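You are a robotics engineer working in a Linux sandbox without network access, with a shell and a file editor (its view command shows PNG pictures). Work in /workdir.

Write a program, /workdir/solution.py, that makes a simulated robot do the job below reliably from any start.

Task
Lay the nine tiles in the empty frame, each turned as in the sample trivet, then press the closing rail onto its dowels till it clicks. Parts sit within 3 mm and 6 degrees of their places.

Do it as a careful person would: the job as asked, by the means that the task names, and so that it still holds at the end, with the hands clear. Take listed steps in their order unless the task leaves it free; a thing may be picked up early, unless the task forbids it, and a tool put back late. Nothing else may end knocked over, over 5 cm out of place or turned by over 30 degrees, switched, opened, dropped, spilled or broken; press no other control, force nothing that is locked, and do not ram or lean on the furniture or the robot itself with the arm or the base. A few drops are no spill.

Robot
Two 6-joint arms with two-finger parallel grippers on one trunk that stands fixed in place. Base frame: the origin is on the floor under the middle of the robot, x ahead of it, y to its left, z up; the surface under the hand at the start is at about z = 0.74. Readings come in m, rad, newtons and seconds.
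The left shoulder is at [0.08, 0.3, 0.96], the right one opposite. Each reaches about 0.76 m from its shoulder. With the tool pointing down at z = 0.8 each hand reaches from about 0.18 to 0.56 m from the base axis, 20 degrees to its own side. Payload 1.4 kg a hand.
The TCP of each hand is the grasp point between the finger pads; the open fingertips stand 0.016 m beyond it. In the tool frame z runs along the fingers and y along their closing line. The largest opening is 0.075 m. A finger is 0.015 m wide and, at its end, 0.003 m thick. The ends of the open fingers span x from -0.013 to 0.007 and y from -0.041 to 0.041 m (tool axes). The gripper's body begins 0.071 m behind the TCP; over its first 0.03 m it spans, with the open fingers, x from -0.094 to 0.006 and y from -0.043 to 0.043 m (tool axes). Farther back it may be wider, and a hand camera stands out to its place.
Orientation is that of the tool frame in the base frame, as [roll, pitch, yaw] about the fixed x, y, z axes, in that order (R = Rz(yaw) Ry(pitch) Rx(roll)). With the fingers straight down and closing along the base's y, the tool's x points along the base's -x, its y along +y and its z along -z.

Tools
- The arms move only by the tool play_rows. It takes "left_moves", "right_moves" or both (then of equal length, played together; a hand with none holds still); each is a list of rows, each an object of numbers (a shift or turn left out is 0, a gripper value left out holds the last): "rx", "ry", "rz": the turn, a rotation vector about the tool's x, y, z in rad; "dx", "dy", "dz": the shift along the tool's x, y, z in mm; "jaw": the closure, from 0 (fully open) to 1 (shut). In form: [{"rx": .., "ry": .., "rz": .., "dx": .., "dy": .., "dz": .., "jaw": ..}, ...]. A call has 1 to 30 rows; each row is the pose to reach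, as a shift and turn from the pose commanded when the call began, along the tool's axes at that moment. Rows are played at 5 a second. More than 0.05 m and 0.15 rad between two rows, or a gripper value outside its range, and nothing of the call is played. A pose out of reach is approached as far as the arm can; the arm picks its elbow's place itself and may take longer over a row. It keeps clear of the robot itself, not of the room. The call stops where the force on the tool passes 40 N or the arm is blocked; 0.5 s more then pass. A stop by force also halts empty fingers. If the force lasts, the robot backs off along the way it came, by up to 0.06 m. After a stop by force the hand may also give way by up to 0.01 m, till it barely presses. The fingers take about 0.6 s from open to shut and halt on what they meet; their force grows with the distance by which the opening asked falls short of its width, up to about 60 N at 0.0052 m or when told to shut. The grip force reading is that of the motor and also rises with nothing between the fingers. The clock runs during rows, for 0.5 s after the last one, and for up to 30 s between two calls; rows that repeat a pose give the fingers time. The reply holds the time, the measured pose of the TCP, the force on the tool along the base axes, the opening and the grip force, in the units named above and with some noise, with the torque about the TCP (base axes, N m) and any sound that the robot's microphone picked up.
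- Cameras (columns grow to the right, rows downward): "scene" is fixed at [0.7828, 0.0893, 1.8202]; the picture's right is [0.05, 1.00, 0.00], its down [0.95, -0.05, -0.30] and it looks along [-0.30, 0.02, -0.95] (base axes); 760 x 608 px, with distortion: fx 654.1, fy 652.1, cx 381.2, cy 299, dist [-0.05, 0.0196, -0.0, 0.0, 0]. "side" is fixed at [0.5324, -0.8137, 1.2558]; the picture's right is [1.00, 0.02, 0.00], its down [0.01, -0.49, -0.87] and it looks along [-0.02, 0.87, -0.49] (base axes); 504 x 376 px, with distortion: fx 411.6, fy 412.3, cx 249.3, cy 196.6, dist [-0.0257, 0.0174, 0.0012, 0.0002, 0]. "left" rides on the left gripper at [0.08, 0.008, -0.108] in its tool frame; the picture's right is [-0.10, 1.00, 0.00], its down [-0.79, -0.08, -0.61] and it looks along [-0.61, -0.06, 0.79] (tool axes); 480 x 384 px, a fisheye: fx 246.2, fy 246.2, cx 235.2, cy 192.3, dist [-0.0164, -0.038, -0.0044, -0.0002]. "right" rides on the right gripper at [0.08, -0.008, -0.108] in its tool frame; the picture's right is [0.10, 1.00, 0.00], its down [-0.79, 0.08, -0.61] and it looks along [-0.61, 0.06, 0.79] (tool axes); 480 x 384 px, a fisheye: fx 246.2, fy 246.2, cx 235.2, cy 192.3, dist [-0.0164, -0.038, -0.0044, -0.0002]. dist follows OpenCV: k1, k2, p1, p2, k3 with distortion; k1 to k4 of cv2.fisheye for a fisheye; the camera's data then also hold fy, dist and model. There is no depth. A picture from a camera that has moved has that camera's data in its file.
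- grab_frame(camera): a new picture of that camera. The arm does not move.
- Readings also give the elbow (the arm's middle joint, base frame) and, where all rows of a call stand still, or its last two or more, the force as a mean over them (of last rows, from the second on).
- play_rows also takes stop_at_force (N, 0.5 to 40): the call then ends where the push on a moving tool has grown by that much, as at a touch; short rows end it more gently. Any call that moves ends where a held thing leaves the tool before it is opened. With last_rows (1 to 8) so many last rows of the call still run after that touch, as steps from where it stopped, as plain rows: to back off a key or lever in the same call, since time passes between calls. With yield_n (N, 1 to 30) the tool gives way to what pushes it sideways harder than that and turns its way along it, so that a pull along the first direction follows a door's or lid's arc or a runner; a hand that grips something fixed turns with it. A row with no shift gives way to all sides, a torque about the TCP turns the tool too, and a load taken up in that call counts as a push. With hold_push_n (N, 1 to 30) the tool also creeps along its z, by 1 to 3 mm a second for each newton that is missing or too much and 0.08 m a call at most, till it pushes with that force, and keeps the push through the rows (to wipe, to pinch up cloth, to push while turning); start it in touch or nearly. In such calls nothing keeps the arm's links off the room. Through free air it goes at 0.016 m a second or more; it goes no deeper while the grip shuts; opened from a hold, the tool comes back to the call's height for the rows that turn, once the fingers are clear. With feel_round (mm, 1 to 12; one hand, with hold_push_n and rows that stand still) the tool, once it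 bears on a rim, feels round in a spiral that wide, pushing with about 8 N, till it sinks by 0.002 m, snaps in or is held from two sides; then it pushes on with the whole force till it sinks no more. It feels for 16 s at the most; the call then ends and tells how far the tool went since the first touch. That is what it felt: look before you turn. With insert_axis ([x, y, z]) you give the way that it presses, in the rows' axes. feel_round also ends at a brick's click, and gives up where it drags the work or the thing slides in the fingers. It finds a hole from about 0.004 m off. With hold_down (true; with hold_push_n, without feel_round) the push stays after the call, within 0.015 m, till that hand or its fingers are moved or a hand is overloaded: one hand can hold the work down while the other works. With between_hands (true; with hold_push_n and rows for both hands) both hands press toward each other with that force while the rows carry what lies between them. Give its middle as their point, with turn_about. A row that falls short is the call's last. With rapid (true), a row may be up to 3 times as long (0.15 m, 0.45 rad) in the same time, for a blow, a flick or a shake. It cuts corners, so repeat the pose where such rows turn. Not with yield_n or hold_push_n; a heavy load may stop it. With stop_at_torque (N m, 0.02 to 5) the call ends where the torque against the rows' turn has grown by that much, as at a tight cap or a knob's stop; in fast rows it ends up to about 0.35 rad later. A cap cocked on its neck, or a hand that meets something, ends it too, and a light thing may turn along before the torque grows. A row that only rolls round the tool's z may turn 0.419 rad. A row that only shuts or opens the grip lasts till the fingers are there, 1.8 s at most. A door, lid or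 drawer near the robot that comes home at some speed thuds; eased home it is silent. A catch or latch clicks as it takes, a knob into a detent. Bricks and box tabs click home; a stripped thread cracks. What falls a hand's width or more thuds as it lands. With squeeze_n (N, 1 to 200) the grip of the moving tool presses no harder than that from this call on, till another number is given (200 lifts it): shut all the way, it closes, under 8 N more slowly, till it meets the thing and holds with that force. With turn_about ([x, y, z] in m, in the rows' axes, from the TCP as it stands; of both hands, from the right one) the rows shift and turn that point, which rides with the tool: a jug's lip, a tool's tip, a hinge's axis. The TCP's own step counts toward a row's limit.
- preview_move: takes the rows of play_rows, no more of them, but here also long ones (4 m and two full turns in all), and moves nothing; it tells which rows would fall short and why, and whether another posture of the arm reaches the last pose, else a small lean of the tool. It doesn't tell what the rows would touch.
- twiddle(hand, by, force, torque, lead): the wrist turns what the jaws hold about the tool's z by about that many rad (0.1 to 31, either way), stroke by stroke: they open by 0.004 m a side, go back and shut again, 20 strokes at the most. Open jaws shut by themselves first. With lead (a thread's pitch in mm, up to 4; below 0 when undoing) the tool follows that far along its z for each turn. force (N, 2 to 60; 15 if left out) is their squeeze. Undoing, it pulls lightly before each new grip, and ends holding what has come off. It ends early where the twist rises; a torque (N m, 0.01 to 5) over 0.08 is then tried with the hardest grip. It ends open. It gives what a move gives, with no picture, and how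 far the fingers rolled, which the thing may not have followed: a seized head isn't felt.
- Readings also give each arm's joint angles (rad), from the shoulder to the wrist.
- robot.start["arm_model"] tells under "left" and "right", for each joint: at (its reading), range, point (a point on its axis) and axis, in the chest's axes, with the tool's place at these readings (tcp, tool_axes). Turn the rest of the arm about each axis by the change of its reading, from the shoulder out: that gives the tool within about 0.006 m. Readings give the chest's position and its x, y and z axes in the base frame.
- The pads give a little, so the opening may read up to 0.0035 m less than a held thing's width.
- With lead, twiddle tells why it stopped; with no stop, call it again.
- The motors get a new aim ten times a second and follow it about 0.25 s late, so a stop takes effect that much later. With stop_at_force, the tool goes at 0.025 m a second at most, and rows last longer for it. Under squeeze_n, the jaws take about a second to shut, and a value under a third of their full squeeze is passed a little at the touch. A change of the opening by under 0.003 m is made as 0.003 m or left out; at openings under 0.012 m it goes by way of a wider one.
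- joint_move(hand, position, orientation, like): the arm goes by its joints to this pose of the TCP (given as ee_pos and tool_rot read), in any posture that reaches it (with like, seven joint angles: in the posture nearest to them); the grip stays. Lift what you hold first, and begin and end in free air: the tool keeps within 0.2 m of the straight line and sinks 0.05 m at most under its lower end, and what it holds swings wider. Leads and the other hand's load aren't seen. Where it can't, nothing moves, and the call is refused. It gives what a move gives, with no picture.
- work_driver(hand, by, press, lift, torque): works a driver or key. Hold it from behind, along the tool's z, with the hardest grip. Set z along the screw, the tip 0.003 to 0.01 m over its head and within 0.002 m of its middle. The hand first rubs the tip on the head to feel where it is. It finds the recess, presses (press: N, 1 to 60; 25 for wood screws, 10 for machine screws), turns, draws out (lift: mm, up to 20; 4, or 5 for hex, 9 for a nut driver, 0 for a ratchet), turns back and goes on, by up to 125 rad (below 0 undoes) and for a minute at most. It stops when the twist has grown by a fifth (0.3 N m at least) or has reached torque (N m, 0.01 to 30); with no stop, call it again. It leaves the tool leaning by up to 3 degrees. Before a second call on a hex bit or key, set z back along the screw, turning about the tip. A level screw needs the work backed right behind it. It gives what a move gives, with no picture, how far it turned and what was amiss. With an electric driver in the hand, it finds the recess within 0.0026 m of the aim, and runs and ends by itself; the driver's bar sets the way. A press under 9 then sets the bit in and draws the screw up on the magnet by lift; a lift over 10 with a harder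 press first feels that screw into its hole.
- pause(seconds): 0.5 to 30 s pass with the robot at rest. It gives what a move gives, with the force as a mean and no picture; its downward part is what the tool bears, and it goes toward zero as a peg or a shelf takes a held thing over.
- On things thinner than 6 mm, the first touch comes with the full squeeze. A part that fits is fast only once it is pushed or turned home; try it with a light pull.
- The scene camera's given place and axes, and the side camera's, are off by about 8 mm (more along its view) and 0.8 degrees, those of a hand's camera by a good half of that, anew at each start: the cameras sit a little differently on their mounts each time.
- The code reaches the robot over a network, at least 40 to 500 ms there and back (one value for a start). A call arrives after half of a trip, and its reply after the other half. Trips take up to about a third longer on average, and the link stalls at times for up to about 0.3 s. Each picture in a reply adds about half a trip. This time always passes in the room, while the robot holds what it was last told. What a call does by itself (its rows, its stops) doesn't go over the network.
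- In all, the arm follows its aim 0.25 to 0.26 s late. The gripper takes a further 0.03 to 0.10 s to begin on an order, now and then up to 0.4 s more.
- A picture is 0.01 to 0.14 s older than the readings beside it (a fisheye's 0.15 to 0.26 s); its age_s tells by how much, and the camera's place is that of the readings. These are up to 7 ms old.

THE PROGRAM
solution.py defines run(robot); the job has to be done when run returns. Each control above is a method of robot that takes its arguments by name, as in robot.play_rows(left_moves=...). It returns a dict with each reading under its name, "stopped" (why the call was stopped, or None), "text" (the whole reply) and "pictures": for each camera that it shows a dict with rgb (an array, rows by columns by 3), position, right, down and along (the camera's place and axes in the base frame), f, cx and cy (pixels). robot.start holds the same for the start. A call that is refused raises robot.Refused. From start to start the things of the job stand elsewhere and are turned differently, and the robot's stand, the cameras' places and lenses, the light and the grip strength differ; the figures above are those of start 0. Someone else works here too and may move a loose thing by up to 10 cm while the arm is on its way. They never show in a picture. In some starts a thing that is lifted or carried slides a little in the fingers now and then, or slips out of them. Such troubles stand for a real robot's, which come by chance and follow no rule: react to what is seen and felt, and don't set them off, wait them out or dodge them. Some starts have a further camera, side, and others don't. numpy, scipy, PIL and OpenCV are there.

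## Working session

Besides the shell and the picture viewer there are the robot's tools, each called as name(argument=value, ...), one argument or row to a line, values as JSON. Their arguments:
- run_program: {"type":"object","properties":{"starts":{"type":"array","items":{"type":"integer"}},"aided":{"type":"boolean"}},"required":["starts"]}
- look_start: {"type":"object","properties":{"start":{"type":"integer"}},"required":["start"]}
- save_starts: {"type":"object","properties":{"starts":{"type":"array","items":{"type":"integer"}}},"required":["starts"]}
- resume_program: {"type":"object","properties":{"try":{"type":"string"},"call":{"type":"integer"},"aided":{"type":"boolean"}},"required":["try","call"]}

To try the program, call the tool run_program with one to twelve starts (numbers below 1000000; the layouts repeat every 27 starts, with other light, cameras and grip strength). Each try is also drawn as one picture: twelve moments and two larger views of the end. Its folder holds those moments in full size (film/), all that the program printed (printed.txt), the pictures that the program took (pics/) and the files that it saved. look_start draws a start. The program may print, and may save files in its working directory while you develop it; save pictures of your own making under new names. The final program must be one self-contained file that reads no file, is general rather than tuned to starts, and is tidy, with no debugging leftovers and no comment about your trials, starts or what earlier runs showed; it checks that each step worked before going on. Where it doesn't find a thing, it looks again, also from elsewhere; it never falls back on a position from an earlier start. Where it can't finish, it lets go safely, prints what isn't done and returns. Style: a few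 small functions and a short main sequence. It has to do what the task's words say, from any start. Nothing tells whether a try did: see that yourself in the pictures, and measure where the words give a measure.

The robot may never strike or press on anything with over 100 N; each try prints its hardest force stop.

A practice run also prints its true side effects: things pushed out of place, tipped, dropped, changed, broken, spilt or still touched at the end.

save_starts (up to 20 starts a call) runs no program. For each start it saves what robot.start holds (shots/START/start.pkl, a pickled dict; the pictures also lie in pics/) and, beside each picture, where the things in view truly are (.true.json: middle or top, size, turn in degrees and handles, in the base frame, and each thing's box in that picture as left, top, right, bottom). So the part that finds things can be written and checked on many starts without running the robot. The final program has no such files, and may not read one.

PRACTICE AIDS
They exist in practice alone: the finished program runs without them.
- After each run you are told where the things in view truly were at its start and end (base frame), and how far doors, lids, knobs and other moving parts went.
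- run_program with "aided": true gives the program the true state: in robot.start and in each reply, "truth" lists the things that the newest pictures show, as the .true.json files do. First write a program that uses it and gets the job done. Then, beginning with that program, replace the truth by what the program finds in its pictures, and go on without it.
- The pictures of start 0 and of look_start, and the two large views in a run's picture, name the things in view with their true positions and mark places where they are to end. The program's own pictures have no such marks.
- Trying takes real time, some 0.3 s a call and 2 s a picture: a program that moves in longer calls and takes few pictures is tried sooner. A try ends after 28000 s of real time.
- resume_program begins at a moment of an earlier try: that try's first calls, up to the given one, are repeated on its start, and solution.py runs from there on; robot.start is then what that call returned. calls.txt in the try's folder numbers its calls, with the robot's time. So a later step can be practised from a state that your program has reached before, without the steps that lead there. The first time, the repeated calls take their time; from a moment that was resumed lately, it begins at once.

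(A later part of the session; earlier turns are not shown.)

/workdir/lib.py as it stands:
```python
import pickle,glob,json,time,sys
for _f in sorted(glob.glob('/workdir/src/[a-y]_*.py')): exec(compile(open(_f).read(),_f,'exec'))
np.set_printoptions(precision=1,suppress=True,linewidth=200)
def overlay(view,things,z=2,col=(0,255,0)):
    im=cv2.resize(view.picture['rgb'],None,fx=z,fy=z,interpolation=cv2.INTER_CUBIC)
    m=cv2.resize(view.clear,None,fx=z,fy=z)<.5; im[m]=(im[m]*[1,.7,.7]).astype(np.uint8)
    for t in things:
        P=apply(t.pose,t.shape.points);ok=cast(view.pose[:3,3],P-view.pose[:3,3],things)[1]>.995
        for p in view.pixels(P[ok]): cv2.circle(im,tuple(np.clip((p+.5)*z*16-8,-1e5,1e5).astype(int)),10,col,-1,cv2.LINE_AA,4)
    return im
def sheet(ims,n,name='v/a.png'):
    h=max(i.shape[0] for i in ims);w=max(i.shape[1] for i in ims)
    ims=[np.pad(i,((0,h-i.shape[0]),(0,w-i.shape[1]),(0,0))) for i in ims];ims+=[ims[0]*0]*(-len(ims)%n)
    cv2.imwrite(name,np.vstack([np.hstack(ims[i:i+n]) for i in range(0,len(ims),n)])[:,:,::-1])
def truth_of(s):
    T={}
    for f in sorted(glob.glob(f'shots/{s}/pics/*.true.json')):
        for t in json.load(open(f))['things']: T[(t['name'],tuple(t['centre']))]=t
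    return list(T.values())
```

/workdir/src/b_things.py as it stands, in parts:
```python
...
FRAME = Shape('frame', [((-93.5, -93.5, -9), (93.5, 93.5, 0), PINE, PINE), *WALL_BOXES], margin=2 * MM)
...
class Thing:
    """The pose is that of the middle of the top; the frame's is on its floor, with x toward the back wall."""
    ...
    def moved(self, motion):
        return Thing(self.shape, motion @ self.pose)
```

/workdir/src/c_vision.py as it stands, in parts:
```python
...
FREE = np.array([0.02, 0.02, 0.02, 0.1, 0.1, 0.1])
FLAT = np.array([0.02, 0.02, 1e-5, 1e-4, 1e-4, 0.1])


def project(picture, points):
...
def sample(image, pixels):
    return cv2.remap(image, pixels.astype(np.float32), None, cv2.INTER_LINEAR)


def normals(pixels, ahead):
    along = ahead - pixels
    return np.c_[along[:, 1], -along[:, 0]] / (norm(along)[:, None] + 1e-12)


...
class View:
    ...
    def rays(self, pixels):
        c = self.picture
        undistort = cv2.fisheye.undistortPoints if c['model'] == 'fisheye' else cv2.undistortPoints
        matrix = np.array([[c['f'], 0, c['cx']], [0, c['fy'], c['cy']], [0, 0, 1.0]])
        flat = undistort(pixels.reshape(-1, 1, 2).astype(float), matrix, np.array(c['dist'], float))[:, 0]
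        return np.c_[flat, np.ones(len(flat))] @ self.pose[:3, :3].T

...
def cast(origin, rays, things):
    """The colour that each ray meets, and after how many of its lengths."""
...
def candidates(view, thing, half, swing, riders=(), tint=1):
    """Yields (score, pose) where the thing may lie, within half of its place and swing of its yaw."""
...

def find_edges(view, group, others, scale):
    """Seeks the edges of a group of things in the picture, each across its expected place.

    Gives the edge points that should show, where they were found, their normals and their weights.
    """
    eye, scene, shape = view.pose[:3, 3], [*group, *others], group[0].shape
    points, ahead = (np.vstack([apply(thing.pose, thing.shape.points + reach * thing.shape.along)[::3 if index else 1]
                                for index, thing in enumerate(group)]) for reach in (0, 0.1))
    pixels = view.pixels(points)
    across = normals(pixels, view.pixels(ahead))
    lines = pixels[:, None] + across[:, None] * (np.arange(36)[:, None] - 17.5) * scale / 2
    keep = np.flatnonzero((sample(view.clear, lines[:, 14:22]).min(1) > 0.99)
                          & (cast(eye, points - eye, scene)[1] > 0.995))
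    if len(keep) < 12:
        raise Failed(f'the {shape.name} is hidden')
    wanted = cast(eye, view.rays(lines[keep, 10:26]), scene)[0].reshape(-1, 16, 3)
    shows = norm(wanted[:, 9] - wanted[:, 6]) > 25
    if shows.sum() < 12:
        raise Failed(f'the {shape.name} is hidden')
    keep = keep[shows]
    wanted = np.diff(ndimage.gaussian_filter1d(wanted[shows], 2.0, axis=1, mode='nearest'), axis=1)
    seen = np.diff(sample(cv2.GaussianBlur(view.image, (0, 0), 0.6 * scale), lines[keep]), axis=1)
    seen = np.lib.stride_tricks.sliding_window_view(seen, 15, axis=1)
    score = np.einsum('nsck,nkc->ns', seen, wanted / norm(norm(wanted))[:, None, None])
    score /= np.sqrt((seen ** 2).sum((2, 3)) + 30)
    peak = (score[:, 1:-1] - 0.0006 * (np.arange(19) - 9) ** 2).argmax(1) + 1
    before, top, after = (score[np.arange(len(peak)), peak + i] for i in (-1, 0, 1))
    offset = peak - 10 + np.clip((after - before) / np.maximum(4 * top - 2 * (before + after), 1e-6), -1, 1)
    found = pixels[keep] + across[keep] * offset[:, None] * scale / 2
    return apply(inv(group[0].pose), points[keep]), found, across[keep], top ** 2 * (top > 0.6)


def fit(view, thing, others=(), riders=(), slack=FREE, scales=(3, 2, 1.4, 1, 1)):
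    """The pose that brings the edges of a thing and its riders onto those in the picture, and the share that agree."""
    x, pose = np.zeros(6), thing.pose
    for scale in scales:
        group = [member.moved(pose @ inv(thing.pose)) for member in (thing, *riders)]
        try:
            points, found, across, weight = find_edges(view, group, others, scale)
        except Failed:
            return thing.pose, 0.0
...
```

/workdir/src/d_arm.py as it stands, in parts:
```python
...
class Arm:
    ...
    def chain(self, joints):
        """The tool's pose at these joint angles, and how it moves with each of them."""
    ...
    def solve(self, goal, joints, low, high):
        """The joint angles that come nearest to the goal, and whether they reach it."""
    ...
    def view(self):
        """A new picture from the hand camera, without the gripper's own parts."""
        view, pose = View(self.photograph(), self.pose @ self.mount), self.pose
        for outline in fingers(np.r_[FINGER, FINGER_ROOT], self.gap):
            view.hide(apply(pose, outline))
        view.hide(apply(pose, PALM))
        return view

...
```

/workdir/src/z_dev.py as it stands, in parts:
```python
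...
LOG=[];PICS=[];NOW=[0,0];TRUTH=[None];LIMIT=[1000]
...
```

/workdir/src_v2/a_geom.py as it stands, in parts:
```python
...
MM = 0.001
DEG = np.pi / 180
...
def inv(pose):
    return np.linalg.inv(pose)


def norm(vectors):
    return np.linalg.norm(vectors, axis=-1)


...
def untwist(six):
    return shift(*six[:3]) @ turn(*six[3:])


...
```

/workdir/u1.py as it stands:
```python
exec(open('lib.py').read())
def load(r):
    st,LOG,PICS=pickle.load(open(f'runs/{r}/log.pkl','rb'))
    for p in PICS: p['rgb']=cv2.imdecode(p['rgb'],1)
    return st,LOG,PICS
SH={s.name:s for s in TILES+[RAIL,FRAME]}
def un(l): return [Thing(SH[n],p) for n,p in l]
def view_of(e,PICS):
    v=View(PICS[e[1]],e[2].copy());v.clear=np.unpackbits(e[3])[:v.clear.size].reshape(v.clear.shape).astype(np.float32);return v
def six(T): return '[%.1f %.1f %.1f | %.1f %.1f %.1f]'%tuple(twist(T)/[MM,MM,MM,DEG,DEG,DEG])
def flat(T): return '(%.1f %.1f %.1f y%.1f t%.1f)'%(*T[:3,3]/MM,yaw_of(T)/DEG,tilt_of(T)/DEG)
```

View /workdir/v/a.png

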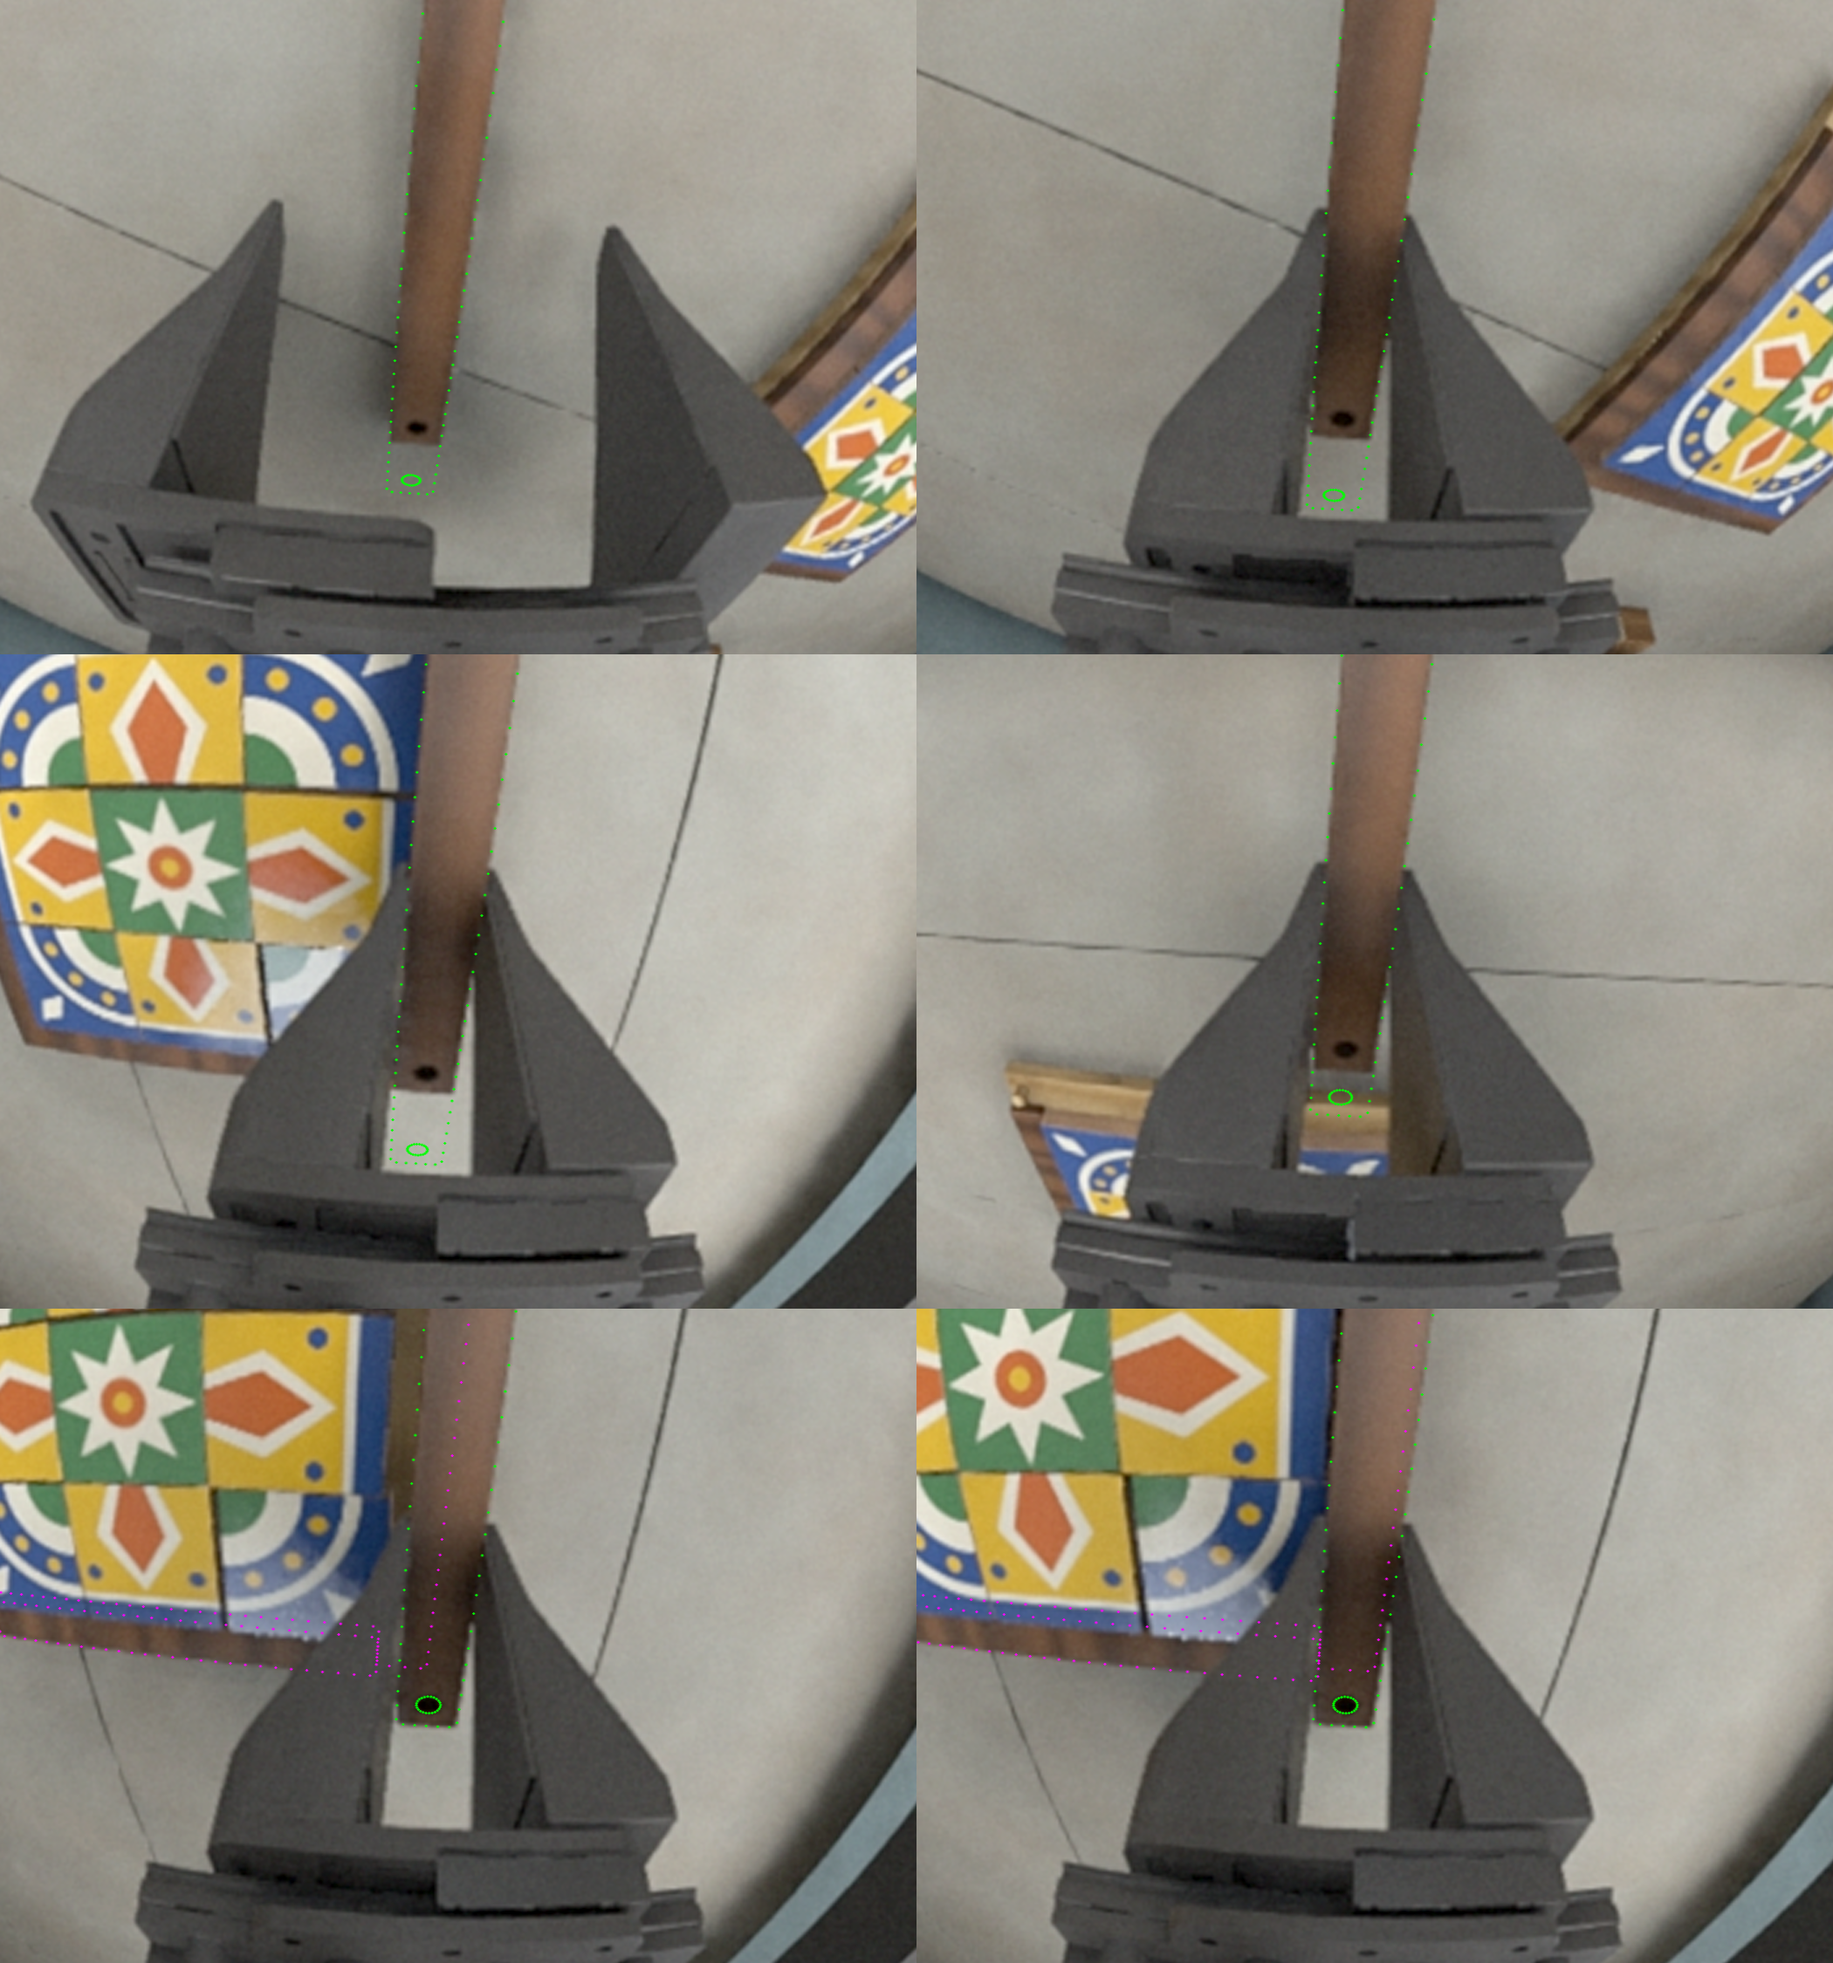

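```bash
cd /workdir; grep -n -A45 "STEP set_rail" runs/016_start2/printed.txt | grep -E "rail ag|held vs|STEP|TEXT" | head -40 | cut -c1-150; grep -n -A60 "STEP set_rail" runs/016_start3/printed.txt | grep -E "rail ag|held vs|STEP|TEXT" | head -30 | cut -c1-150
```

```text
464:  921 STEP set_rail right rail (249.9 -209.4 750.0 y-46.0 t0.0) lean 0 -> None (-84.3 0.0 10.7 y90.0 t0.0)
465-  930     p143 rail ag 0.82 [1.9 0.2 3.5 | 0.2 3.6 0.4]
466-  932     p144 rail ag 0.84 [-1.7 0.5 -1.4 | 0.3 0.0 0.1]
468-  944     p145 rail ag 0.62 [15.7 -0.1 -1.8 | 0.1 -0.2 -0.0]
470-  951     p146 rail ag 0.50 [-16.9 -0.1 0.2 | -0.3 -1.5 -0.1]
473-  951    held vs goal [  4.1 -22.6  35.4  -1.3   0.4  -0.6]
474-  955     p147 rail ag 0.60 [-0.1 0.1 0.1 | -0.9 0.0 -0.1]
477-  955    held vs goal [-0.1 -1.4 15.7 -0.5 -1.   0.1]
478-  962     p148 rail ag 0.71 [0.0 -0.2 1.2 | -0.3 0.8 0.2]
481-  962    held vs goal [-0.9  0.1 16.6 -0.9 -1.1  0.3]
482-  973     p149 rail ag 0.69 [-0.0 -0.0 0.2 | 0.6 3.1 0.1]
485-  973    held vs goal [ 0.3  0.4  7.4 -3.   0.4  0.4]
486-  975     p150 rail ag 0.61 [0.0 0.0 -0.6 | 0.4 -0.4 -0.1]
489-  975    held vs goal [ 0.4  0.3 14.1 -2.8  0.8  0. ]
490-  979     p151 rail ag 0.75 [-0.2 -0.0 0.5 | 0.5 0.2 0.0]
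493-  979    held vs goal [-2.5  1.1 16.1 -0.6  0.2 -0.2]
494-  980     p152 rail ag 0.75 [0.1 0.0 0.1 | 0.1 0.1 0.0]
497-  980    held vs goal [-0.2 -0.2 15.9 -0.5  0.  -0.2]
498-  991     p153 rail ag 0.71 [-0.1 -0.1 0.7 | -0.5 2.4 0.0]
501-  991    held vs goal [ 1.8 -0.1 13.8 -2.2 -0.8 -0. ]
502-  993     p154 rail ag 0.62 [-0.0 0.4 -2.2 | -1.1 -1.4 -0.2]
505-  993    held vs goal [ 0.6 -0.5 14.8 -0.8 -1.6 -0.2]
506-  995     p155 rail ag 0.72 [-0.2 -0.4 2.8 | -3.3 1.7 0.4]
509-  995    held vs goal [-1.2  1.5 18.4 -1.8 -4.1  0.6]
602: 1140 STEP set_rail right rail (257.3 -4.0 750.0 y-90.2 t0.0) lean 0 -> None (-84.3 0.0 10.7 y-90.0 t0.0)
603- 1148     p179 rail ag 0.87 [-0.8 -0.3 9.2 | -0.8 -4.2 1.0]
604- 1150     p180 rail ag 0.83 [1.0 -0.7 0.6 | 0.3 -0.7 0.2]
606- 1159     p181 rail ag 0.73 [-0.8 0.1 -1.7 | -0.1 2.1 -0.1]
608- 1162     p182 rail ag 0.50 [0.4 -0.2 -1.5 | -0.7 1.2 -0.1]
611- 1162    held vs goal [-2.   6.4 39.7 -1.8 -0.2 -0.2]
612- 1170     p183 rail ag 0.63 [-0.4 0.1 1.1 | 0.6 -1.0 0.1]
615- 1170    held vs goal [-0.3 -1.  17.  -1.3 -0.6  0. ]
616- 1176     p184 rail ag 0.61 [0.1 -0.0 0.0 | 0.5 0.0 -0.0]
619- 1176    held vs goal [ 0.4  0.  16.3 -0.7 -0.9 -0.2]
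620- 1187     p185 rail ag 0.72 [-0.0 0.2 1.5 | -0.4 -2.4 0.3]
623- 1187    held vs goal [ 1.5  0.8 13.7 -2.3 -0.1  0.7]
624- 1189     p186 rail ag 0.71 [-0.0 -0.1 -0.5 | 0.1 0.3 -0.1]
627- 1189    held vs goal [ 0.4  1.1 17.3 -1.8  0.1  0.4]
628- 1198     p187 rail ag 0.57 [-0.2 -0.4 -2.5 | 0.1 1.6 -0.2]
631- 1198    held vs goal [ 0.2 -0.6 14.5  0.6  1.3 -0.2]
397:  635 STEP set_rail right rail (446.1 -210.7 750.0 y-24.6 t0.0) lean 0 -> None (-84.3 0.0 10.7 y90.0 t0.0)
398-  641     p127 rail ag 0.87 [-2.9 4.4 4.0 | 1.5 3.9 0.1]
399-  643     p128 rail ag 0.85 [-1.8 -0.6 -1.5 | -0.0 -0.6 -0.2]
401-  653     p129 rail ag 0.71 [-0.3 0.0 -0.1 | -1.2 -1.8 -0.3]
403-  659     p130 rail ag 0.57 [-0.2 0.1 -0.4 | -0.8 -0.4 -0.0]
406-  659    held vs goal [ 0.1 -1.5 34.2 -2.   0.7 -0.9]
407-  661     p131 rail ag 0.71 [0.3 -0.0 0.6 | -0.8 0.5 0.0]
410-  661    held vs goal [ 0.4  0.6 17.6 -0.5 -0.9  0.3]
411-  671     p132 rail ag 0.76 [-0.6 0.2 -0.6 | 0.2 0.3 0.0]
414-  671    held vs goal [ 1.   1.1 10.9 -0.1 -0.7  0.2]
415-  672     p133 rail ag 0.57 [0.1 -0.2 0.5 | 1.1 0.4 0.2]
418-  672    held vs goal [-0.8  1.2 16.7 -0.6  0.8  0.2]
419-  674     p134 rail ag 0.57 [0.2 -0.1 0.7 | 0.5 0.5 0.1]
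422-  674    held vs goal [-0.1  1.  17.5 -1.   1.5  0.2]
423-  675     p135 rail ag 0.57 [0.1 -0.0 0.4 | 0.1 0.3 0.0]
426-  675    held vs goal [-2.  -0.9 14.7 -0.8  0.6  0.2]
427-  677     p136 rail ag 0.59 [0.1 0.3 -1.7 | -0.5 -1.0 -0.2]
430-  677    held vs goal [ 0.   0.1 14.9  0.6 -0.4 -0.2]
431-  686     p137 rail ag 0.57 [0.1 -0.3 1.5 | 0.3 2.2 0.2]
434-  686    held vs goal [ 4.9  1.7 12.5 -1.4 -0.5  0.2]
435-  688     p138 rail ag 0.59 [0.0 -0.2 0.6 | 0.3 0.4 0.1]
438-  688    held vs goal [ 0.5  0.2 19.1 -2.6  0.4  0.3]
439-  689     p139 rail ag 0.65 [-0.0 0.1 -0.2 | -0.1 -0.1 -0.0]
442-  689    held vs goal [-3.1  2.6 17.9 -0.5 -0.5 -0.1]
443-  691     p140 rail ag 0.58 [-0.2 0.2 -1.0 | -0.1 -0.7 -0.1]
446-  691    held vs goal [ 0.7 -1.  16.4  1.   0.1  0.1]
447-  692     p141 rail ag 0.63 [-0.0 -0.0 0.0 | -0.2 0.0 0.0]
450-  692    held vs goal [ 1.3 -1.6 16.8  0.9 -0.1 -0.2]
451-  695     p142 rail ag 0.65 [0.0 0.1 -0.4 | -0.3 -0.2 -0.0]
454-  695    held vs goal [ 0.5 -0.8 16.3  1.  -0.6 -0.2]
```

```bash
cd /workdir; cat > t14.py <<'E'
exec(open('u1.py').read())
ims=[]
for a in sys.argv[1:]:
    r,ns=a.split(':');st,LOG,PICS=load(r)
    for n in ns.split(','):
        im=cv2.resize(PICS[int(n)]['rgb'],None,fx=2,fy=2,interpolation=cv2.INTER_CUBIC);ims.append((255*(im/255)**.8).astype(np.uint8))
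sheet(ims,2)
E
timeout 200 python3 t14.py 016_start2:148,149 016_start3:131,132
```

```text
(no output)
```

View /workdir/v/a.png

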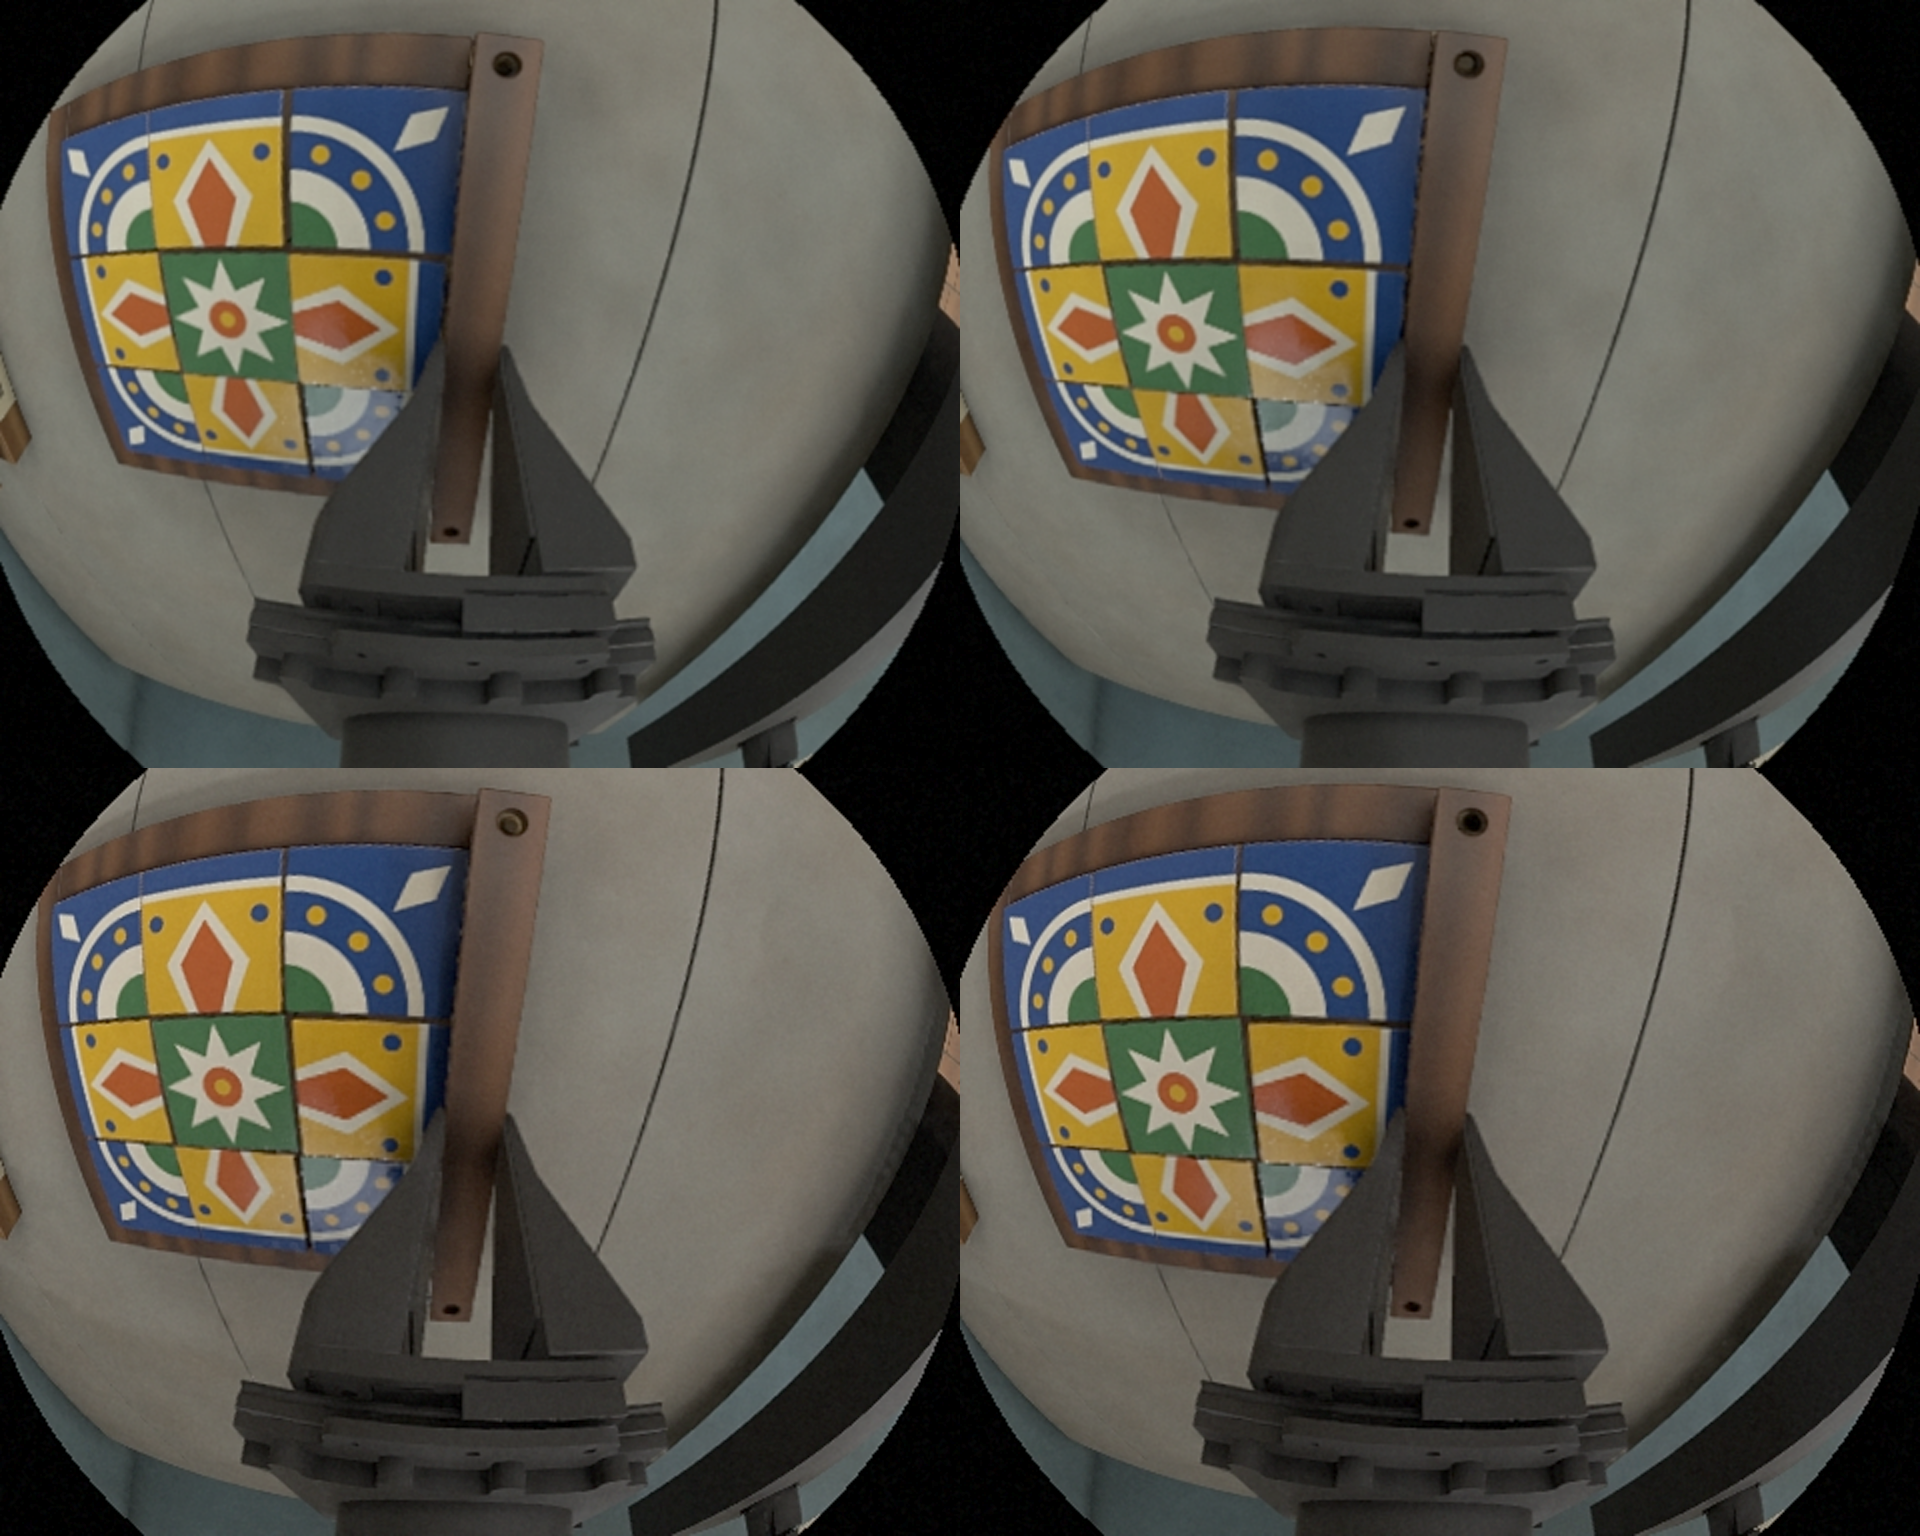

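```bash
cd /workdir; python3 - <<'E'
import json,glob
f=sorted(glob.glob('shots/0/pics/*scene.true.json'))[0]
d=json.load(open(f))
for t in d['things'][:14]: print({k:v for k,v in t.items() if k!='box'})
print([k for k in d])
E
awk '$1>=687 && $1<=740' runs/016_start13/printed.txt | cut -c1-200; grep -n "put_down left blue tile (546" -A0 runs/016_start13/printed.txt; sed -n 413,436p runs/016_start13/calls.txt | cut -c1-140
```

```text
{'name': 'green tile', 'centre': [0.595, 0.2, 0.745], 'size': [0.05, 0.05, 0.011], 'yaw': 62.0, 'tilt': 0, 'foot_top_z': [0.74, 0.751]}
{'name': 'yellow tile', 'centre': [0.4, -0.259, 0.745], 'size': [0.05, 0.05, 0.011], 'yaw': 96.0, 'tilt': 0, 'foot_top_z': [0.74, 0.751]}
{'name': 'blue tile', 'centre': [0.496, 0.371, 0.745], 'size': [0.05, 0.05, 0.011], 'yaw': 152.0, 'tilt': 0, 'foot_top_z': [0.74, 0.751]}
{'name': 'yellow tile', 'centre': [0.555, -0.345, 0.745], 'size': [0.05, 0.05, 0.011], 'yaw': 155.0, 'tilt': 0, 'foot_top_z': [0.74, 0.751]}
{'name': 'blue tile', 'centre': [0.532, -0.124, 0.745], 'size': [0.05, 0.05, 0.011], 'yaw': -177.0, 'tilt': 0, 'foot_top_z': [0.74, 0.751]}
{'name': 'yellow tile', 'centre': [0.701, 0.374, 0.745], 'size': [0.05, 0.05, 0.011], 'yaw': 39.0, 'tilt': 0, 'foot_top_z': [0.74, 0.751]}
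{'name': 'blue tile', 'centre': [0.467, 0.477, 0.745], 'size': [0.05, 0.05, 0.011], 'yaw': 137.0, 'tilt': 0, 'foot_top_z': [0.74, 0.751]}
{'name': 'yellow tile', 'centre': [0.244, 0.308, 0.745], 'size': [0.05, 0.05, 0.011], 'yaw': -162.0, 'tilt': 0, 'foot_top_z': [0.74, 0.751]}
{'name': 'blue tile', 'centre': [0.502, 0.237, 0.745], 'size': [0.05, 0.05, 0.011], 'yaw': -29.0, 'tilt': 0, 'foot_top_z': [0.74, 0.751]}
{'name': 'closing rail', 'centre': [0.356, -0.124, 0.745], 'size': [0.187, 0.017, 0.011], 'yaw': 150.0, 'tilt': 0, 'foot_top_z': [0.74, 0.751]}
{'name': 'empty trivet frame', 'centre': [0.48, 0.05, 0.75], 'size': [0.187, 0.187, 0.02], 'yaw': -90.0, 'tilt': 0, 'foot_top_z': [0.74, 0.76]}
['time_s', 'things']
  687 MAP frame (476.3 -155.2 750.5 y18.5 t0.0) missing [0, 0, 0, 0] call 412
  687 STEP put_down left blue tile (546.5 347.0 750.5 y77.6 t0.0) lean 30 -> None (320.0 0.0 750.5 y-89.9 t0.0)
  702     p115 blue tile ag 0.91 [10.8 10.4 -3.6 | 0.5 -3.3 0.1]
  704     p116 blue tile ag 0.86 [-1.3 -0.8 0.2 | 0.1 -0.2 -0.1]
  711     p117 blue tile ag 0.86 [1.1 -0.6 1.8 | -0.2 0.2 0.2]
  711    grip (-14.0 0.7 -6.3 y0.5 t149.8) gap 48.8 F 31.3
  734 STATE at call 433
  734 MAP frame (476.5 -155.1 750.5 y18.5 t0.0) missing [0, 0, 0, 0] call 434
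  734 STEP put_down left blue tile (358.0 183.3 750.5 y0.6 t0.0) lean 10 -> None (320.0 0.0 750.5 y-89.9 t0.0)
350:  687 STEP put_down left blue tile (546.5 347.0 750.5 y77.6 t0.0) lean 30 -> None (320.0 0.0 750.5 y-89.9 t0.0)
413 693.7 s play_rows
414 700.4 s play_rows
415 702.0 s play_rows
416 702.2 s grab_frame
417 704.2 s play_rows
418 704.4 s grab_frame
419 705.8 s play_rows
420 707.2 s play_rows
421 709.5 s play_rows
422 711.4 s play_rows
423 711.5 s grab_frame
424 713.1 s play_rows
425 714.0 s joint_move
426 715.5 s play_rows
427 720.8 s play_rows
428 722.9 s play_rows
429 724.4 s play_rows
430 726.4 s play_rows
431 727.7 s play_rows
432 733.4 s play_rows
433 734.3 s joint_move
434 734.4 s grab_frame
435 740.5 s play_rows
436 747.2 s play_rows
```

```bash
cd /workdir; cp -r src src_v3; python3 - <<'E'
import re
p='src/c_vision.py';s=open(p).read()
a=s.index('def find_edges');b=len(s)
new='''def find_edges(view, group, others, scale):
    """Seeks the edges of a group of things in the picture, each across its expected place.

    Gives, for the edge points that should show: their thing's number, their place on it, where they were found,
    their normals and their weights.
    """
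    eye, scene = view.pose[:3, 3], [*group, *others]
    owners, own, along = (np.concatenate([part[::3 if number else 1] for number, part in enumerate(parts)]) for parts in zip(
        *((np.full(len(t.shape.points), number), t.shape.points, t.shape.along) for number, t in enumerate(group))))
    points, ahead = (place(group, owners, own + reach * along) for reach in (0, 0.1))
    pixels = view.pixels(points)
    across = normals(pixels, view.pixels(ahead))
    lines = pixels[:, None] + across[:, None] * (np.arange(36)[:, None] - 17.5) * scale / 2
    keep = np.flatnonzero((sample(view.clear, lines[:, 14:22]).min(1) > 0.99)
                          & (cast(eye, points - eye, scene)[1] > 0.995))
    if len(keep) < 12:
        return None
    wanted = cast(eye, view.rays(lines[keep, 10:26]), scene)[0].reshape(-1, 16, 3)
    shows = norm(wanted[:, 9] - wanted[:, 6]) > 25
    if shows.sum() < 12:
        return None
    keep = keep[shows]
    wanted = np.diff(ndimage.gaussian_filter1d(wanted[shows], 2.0, axis=1, mode='nearest'), axis=1)
    seen = np.diff(sample(cv2.GaussianBlur(view.image, (0, 0), 0.6 * scale), lines[keep]), axis=1)
    seen = np.lib.stride_tricks.sliding_window_view(seen, 15, axis=1)
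    score = np.einsum('nsck,nkc->ns', seen, wanted / norm(norm(wanted))[:, None, None])
    score /= np.sqrt((seen ** 2).sum((2, 3)) + 30)
    peak = (score[:, 1:-1] - 0.0006 * (np.arange(19) - 9) ** 2).argmax(1) + 1
    before, top, after = (score[np.arange(len(peak)), peak + i] for i in (-1, 0, 1))
    offset = peak - 10 + np.clip((after - before) / np.maximum(4 * top - 2 * (before + after), 1e-6), -1, 1)
    found = pixels[keep] + across[keep] * offset[:, None] * scale / 2
    return owners[keep], own[keep], found, across[keep], top ** 2 * (top > 0.6)


def place(group, owners, points):
    """Points, each given in the axes of one thing of the group, in the base frame."""
    poses = np.array([thing.pose for thing in group])[owners]
    return np.einsum('nij,nj->ni', poses[:, :3, :3], points) + poses[:, :3, 3]


def displaced(group, twists):
    """The group, moved as a whole by the first twist, and each further thing also by a twist of its own."""
    motion = group[0].pose @ untwist(twists[0]) @ inv(group[0].pose)
    return [group[0].moved(motion), *(Thing(rider.shape, motion @ rider.pose @ untwist(own))
                                      for rider, own in zip(group[1:], twists[1:]))]


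def fit(view, thing, others=(), riders=(), slack=FREE, scales=(3, 2, 1.4, 1, 1), play=PLAY):
    """The pose that brings the edges of a thing and its riders onto those in the picture, and the share that agree."""
    group, stiffness = [thing, *riders], np.r_[slack, np.tile(play, len(riders))] ** -2
    x, numbers = np.zeros((len(group), 6)), np.arange(len(group))[:, None]
    for scale in scales:
        edges = find_edges(view, displaced(group, x), others, scale)
        if edges is None:
            return thing.pose, 0.0
        owners, points, found, across, weight = edges
        nudges = [0, *(1e-5 * axis * which for which in (numbers == 0, numbers > 0) for axis in np.eye(6))]
        miss, *nudged = [((view.pixels(place(displaced(group, x + nudge), owners, points)) - found) * across).sum(1)
                         for nudge in nudges[:13 if riders else 7]]
        slopes = (np.array(nudged) - miss) / 1e-5
        slope = np.vstack([slopes[:6], *(slopes[6:] * (owners == number) for number in numbers[1:])])
        for width in (4, 2, 1, 0.7, 0.5, 0.5):
            trust = slope * weight / (1 + (miss / (width * scale)) ** 2) ** 2 / scale ** 2
            change = -np.linalg.solve(trust @ slope.T + np.diag(stiffness), trust @ miss + x.ravel() * stiffness)
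            x, miss = x + change.reshape(-1, 6), miss + change @ slope
    fit.last = displaced(group, x)
    return thing.pose @ untwist(x[0]), np.mean((np.abs(miss) < 0.8) & (weight > 0))


def locate(view, thing, others=(), riders=(), half=15 * MM, swing=6 * DEG, slack=FREE):
    """The thing's pose in the view, sought at and round its expected one; None if it does not show there."""
    best, least = None, thing.shape.agreement
    guesses = itertools.islice(candidates(view, thing, half, swing, riders), 3)
    for _, guess in itertools.chain([(0, thing.pose)], guesses):
        carried = [rider.moved(guess @ inv(thing.pose)) for rider in riders]
        pose, agreement = fit(view, Thing(thing.shape, guess), others, carried, slack)
        if agreement > least:
            best, least = pose, agreement + 0.02
        if agreement > 0.75:
            break
    return best
'''
s=s[:a]+new
s=s.replace("FLAT = np.array([0.02, 0.02, 1e-5, 1e-4, 1e-4, 0.1])\n","FLAT = np.array([0.02, 0.02, 1e-5, 1e-4, 1e-4, 0.1])\nPLAY = np.array([1 * MM, 1 * MM, 1e-5, 1e-4, 1e-4, 0.02])\n")
open(p,'w').write(s)
E
cat > t15.py <<'E'
exec(open('u1.py').read())
r=sys.argv[1];st,LOG,PICS=load(r);lo,hi=map(int,sys.argv[2:4])
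for e in LOG:
    if e[0]=='locate' and e[4][0][0]=='frame' and lo<=e[1]<=hi and e[10] is not None:
        v=view_of(e,PICS);fr=un(e[4])[0];R=[t.moved(e[10]@inv(fr.pose)) for t in un(e[6])];f0=Thing(FRAME,e[10])
        t0=time.time();p,ag=fit(v,f0,un(e[5]),R);dt=time.time()-t0
        L=[inv(p)@t.pose for t in fit.last[1:]]
        L=sorted(L,key=lambda T:(round(T[0,3]/.05),round(T[1,3]/.05)))
        print(e[1],'cam',(inv(p)@v.pose)[:3,3].round(3)/MM,'%.2f'%ag,six(inv(e[10])@p),' '.join('%.1f,%.1f'%(*T[:2,3]/MM,) for T in L[:3]+L[-3:]),'%.2fs'%dt)
E
timeout 500 python3 t15.py 016_start13 135 175
```

```text
141 cam [-208.   -2.  130.] 0.78 [0.0 0.3 -0.2 | -0.2 0.1 -0.1] -50.2,-51.8 -49.7,51.3 0.6,-50.0 51.2,-51.5 50.8,0.4 51.2,50.8 0.09s
142 cam [-206.   -8.  109.] 0.75 [0.1 0.4 -0.2 | -0.3 0.2 -0.1] -50.4,-51.6 -49.9,51.1 0.8,-50.9 50.9,-51.2 50.6,0.3 51.0,50.8 0.08s
143 cam [-205.   -7.   94.] 0.78 [-0.0 0.4 -0.1 | -0.2 0.1 -0.1] -50.5,-51.5 -49.6,51.2 0.9,-51.2 51.0,-51.2 50.7,0.2 51.1,51.0 0.07s
144 cam [-206.   -8.  140.] 0.86 [-0.1 0.1 -0.1 | 0.1 0.1 0.1] -78.1,-0.0 -50.3,-51.6 -49.5,51.3 50.9,-50.9 50.8,0.4 51.1,50.9 0.11s
145 cam [-244.   -6.   95.] 0.79 [0.6 0.5 0.1 | -0.2 -0.1 0.1] -78.0,-0.1 -50.4,-51.6 -49.4,51.1 51.2,-51.5 50.8,0.1 51.2,51.0 0.09s
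146 cam [-216.   -7.   77.] 0.71 [1.0 0.5 0.1 | -0.1 -0.2 0.2] -50.4,-51.7 -56.0,0.4 -49.4,51.0 51.2,-51.5 50.8,0.0 51.2,51.0 0.09s
147 cam [-215.   -7.   77.] 0.76 [0.6 0.4 0.1 | -0.1 -0.2 0.1] -50.0,-51.6 -50.4,-0.1 -49.1,51.1 51.2,-51.4 50.7,0.1 51.2,51.1 0.09s
148 cam [-224.   -5.  123.] 0.85 [0.2 0.3 -0.0 | -0.1 -0.1 0.0] -50.0,-51.7 -50.7,-0.2 -49.2,51.3 51.1,-50.4 50.9,0.3 51.2,51.1 0.11s
150 cam [-218.   -2.  181.] 0.86 [0.1 0.7 -4.9 | 0.8 2.9 0.6] -50.3,-51.8 -51.2,-0.1 -49.6,51.3 51.2,-50.8 51.0,-0.0 51.1,50.6 0.10s
151 cam [-225.  -58.   84.] 0.81 [0.2 0.1 0.1 | 0.0 0.0 0.1] -50.5,-51.4 -51.1,-0.2 -49.7,50.5 50.9,-50.9 50.7,-0.2 51.2,51.1 0.10s
152 cam [-227.  -56.  125.] 0.83 [-0.1 0.1 -0.0 | 0.1 0.1 0.0] -49.7,-51.6 -51.1,-0.1 -49.7,51.1 50.8,-50.6 50.7,0.2 51.2,51.0 0.12s
153 cam [-219.   -5.   96.] 0.82 [0.5 0.2 0.1 | 0.0 -0.2 0.0] -49.7,-51.6 -51.3,-0.0 -49.6,51.0 51.2,-51.3 50.8,0.2 51.2,51.1 0.10s
154 cam [-229.   -3.  123.] 0.85 [0.1 0.3 -0.1 | -0.0 -0.0 0.0] -49.7,-51.7 -50.9,-0.0 -49.5,51.2 51.1,-50.4 50.8,0.2 51.2,51.1 0.11s
156 cam [-217.   -4.  181.] 0.87 [0.1 0.6 -4.7 | 0.6 2.8 0.4] -50.0,-52.0 -51.2,0.0 -50.0,51.0 51.3,-50.9 51.0,-0.0 51.0,50.6 0.10s
157 cam [-227.   -8.   84.] 0.78 [0.7 0.3 0.1 | -0.0 -0.1 0.2] -50.5,-51.5 -51.3,-0.1 -49.8,50.8 51.2,-51.4 50.8,0.1 51.2,51.1 0.10s
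158 cam [-224.   -4.  124.] 0.85 [0.3 0.2 -0.0 | -0.0 -0.0 -0.0] -50.2,-51.7 -50.8,-0.4 -49.6,51.1 51.1,-50.3 50.9,0.3 51.2,51.1 0.11s
160 cam [-217.   -3.  182.] 0.87 [0.2 0.7 -4.7 | 0.3 2.8 0.3] -50.5,-51.8 -51.3,-0.1 -50.0,51.0 51.3,-50.9 51.0,-0.0 51.0,50.6 0.10s
161 cam [-227.   -8.   85.] 0.79 [0.8 0.3 0.1 | -0.1 -0.1 0.2] -50.6,-51.4 -51.3,0.0 -49.7,51.0 51.2,-51.4 50.8,0.2 51.2,51.1 0.09s
162 cam [-227.   -2.  125.] 0.85 [0.2 0.1 -0.0 | 0.0 -0.0 0.1] -50.2,-51.5 -50.7,-0.1 -49.5,51.3 51.0,-50.4 50.8,0.3 51.2,51.1 0.11s
164 cam [-218.   -2.  180.] 0.86 [0.2 0.7 -4.7 | 0.8 2.9 0.6] -50.6,-51.6 -51.3,0.0 -50.0,51.2 51.3,-50.8 51.0,0.0 51.1,50.6 0.10s
165 cam [-227.   -6.   85.] 0.78 [0.8 0.3 0.2 | -0.0 -0.2 0.2] -50.6,-51.4 -51.4,-0.2 -49.7,50.9 51.2,-51.3 50.8,0.1 51.2,51.0 0.09s
166 cam [-228.   -3.  124.] 0.85 [0.1 0.3 0.0 | -0.1 -0.0 0.0] -50.2,-51.6 -50.8,-0.3 -49.5,51.3 51.1,-50.4 50.9,0.2 51.2,51.1 0.11s
168 cam [-218.   -4.  181.] 0.86 [-0.0 0.6 -4.6 | 0.6 3.0 0.5] -50.6,-51.7 -51.3,0.0 -49.9,51.1 51.2,-50.8 50.9,-0.0 51.1,50.6 0.10s
169 cam [-227.   -7.   84.] 0.79 [0.8 0.3 0.1 | -0.0 -0.1 0.2] -50.6,-51.5 -51.3,-0.1 -49.7,50.9 51.2,-51.3 50.8,0.1 51.2,51.0 0.09s
170 cam [-227.   -3.  124.] 0.85 [0.3 0.3 -0.0 | -0.1 -0.1 0.0] -50.2,-51.6 -50.7,-0.2 -49.5,51.2 51.1,-50.4 50.9,0.2 51.2,51.1 0.11s
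172 cam [-217.   -3.  180.] 0.88 [-0.2 0.5 -4.9 | 0.3 3.3 0.3] -50.6,-51.7 -51.2,0.0 -49.9,51.2 51.2,-50.8 51.0,0.1 51.0,50.5 0.10s
173 cam [-227.   -8.   86.] 0.78 [0.7 0.3 0.1 | -0.1 -0.1 0.1] -50.5,-51.4 -51.3,-0.1 -49.7,51.0 51.2,-51.3 50.9,0.1 51.2,51.1 0.09s
174 cam [-227.   -4.  122.] 0.85 [0.2 0.3 -0.0 | -0.0 -0.0 0.0] -50.2,-51.5 -50.7,-0.1 -49.6,51.3 51.0,-50.4 50.9,0.2 51.2,51.1 0.11s
```

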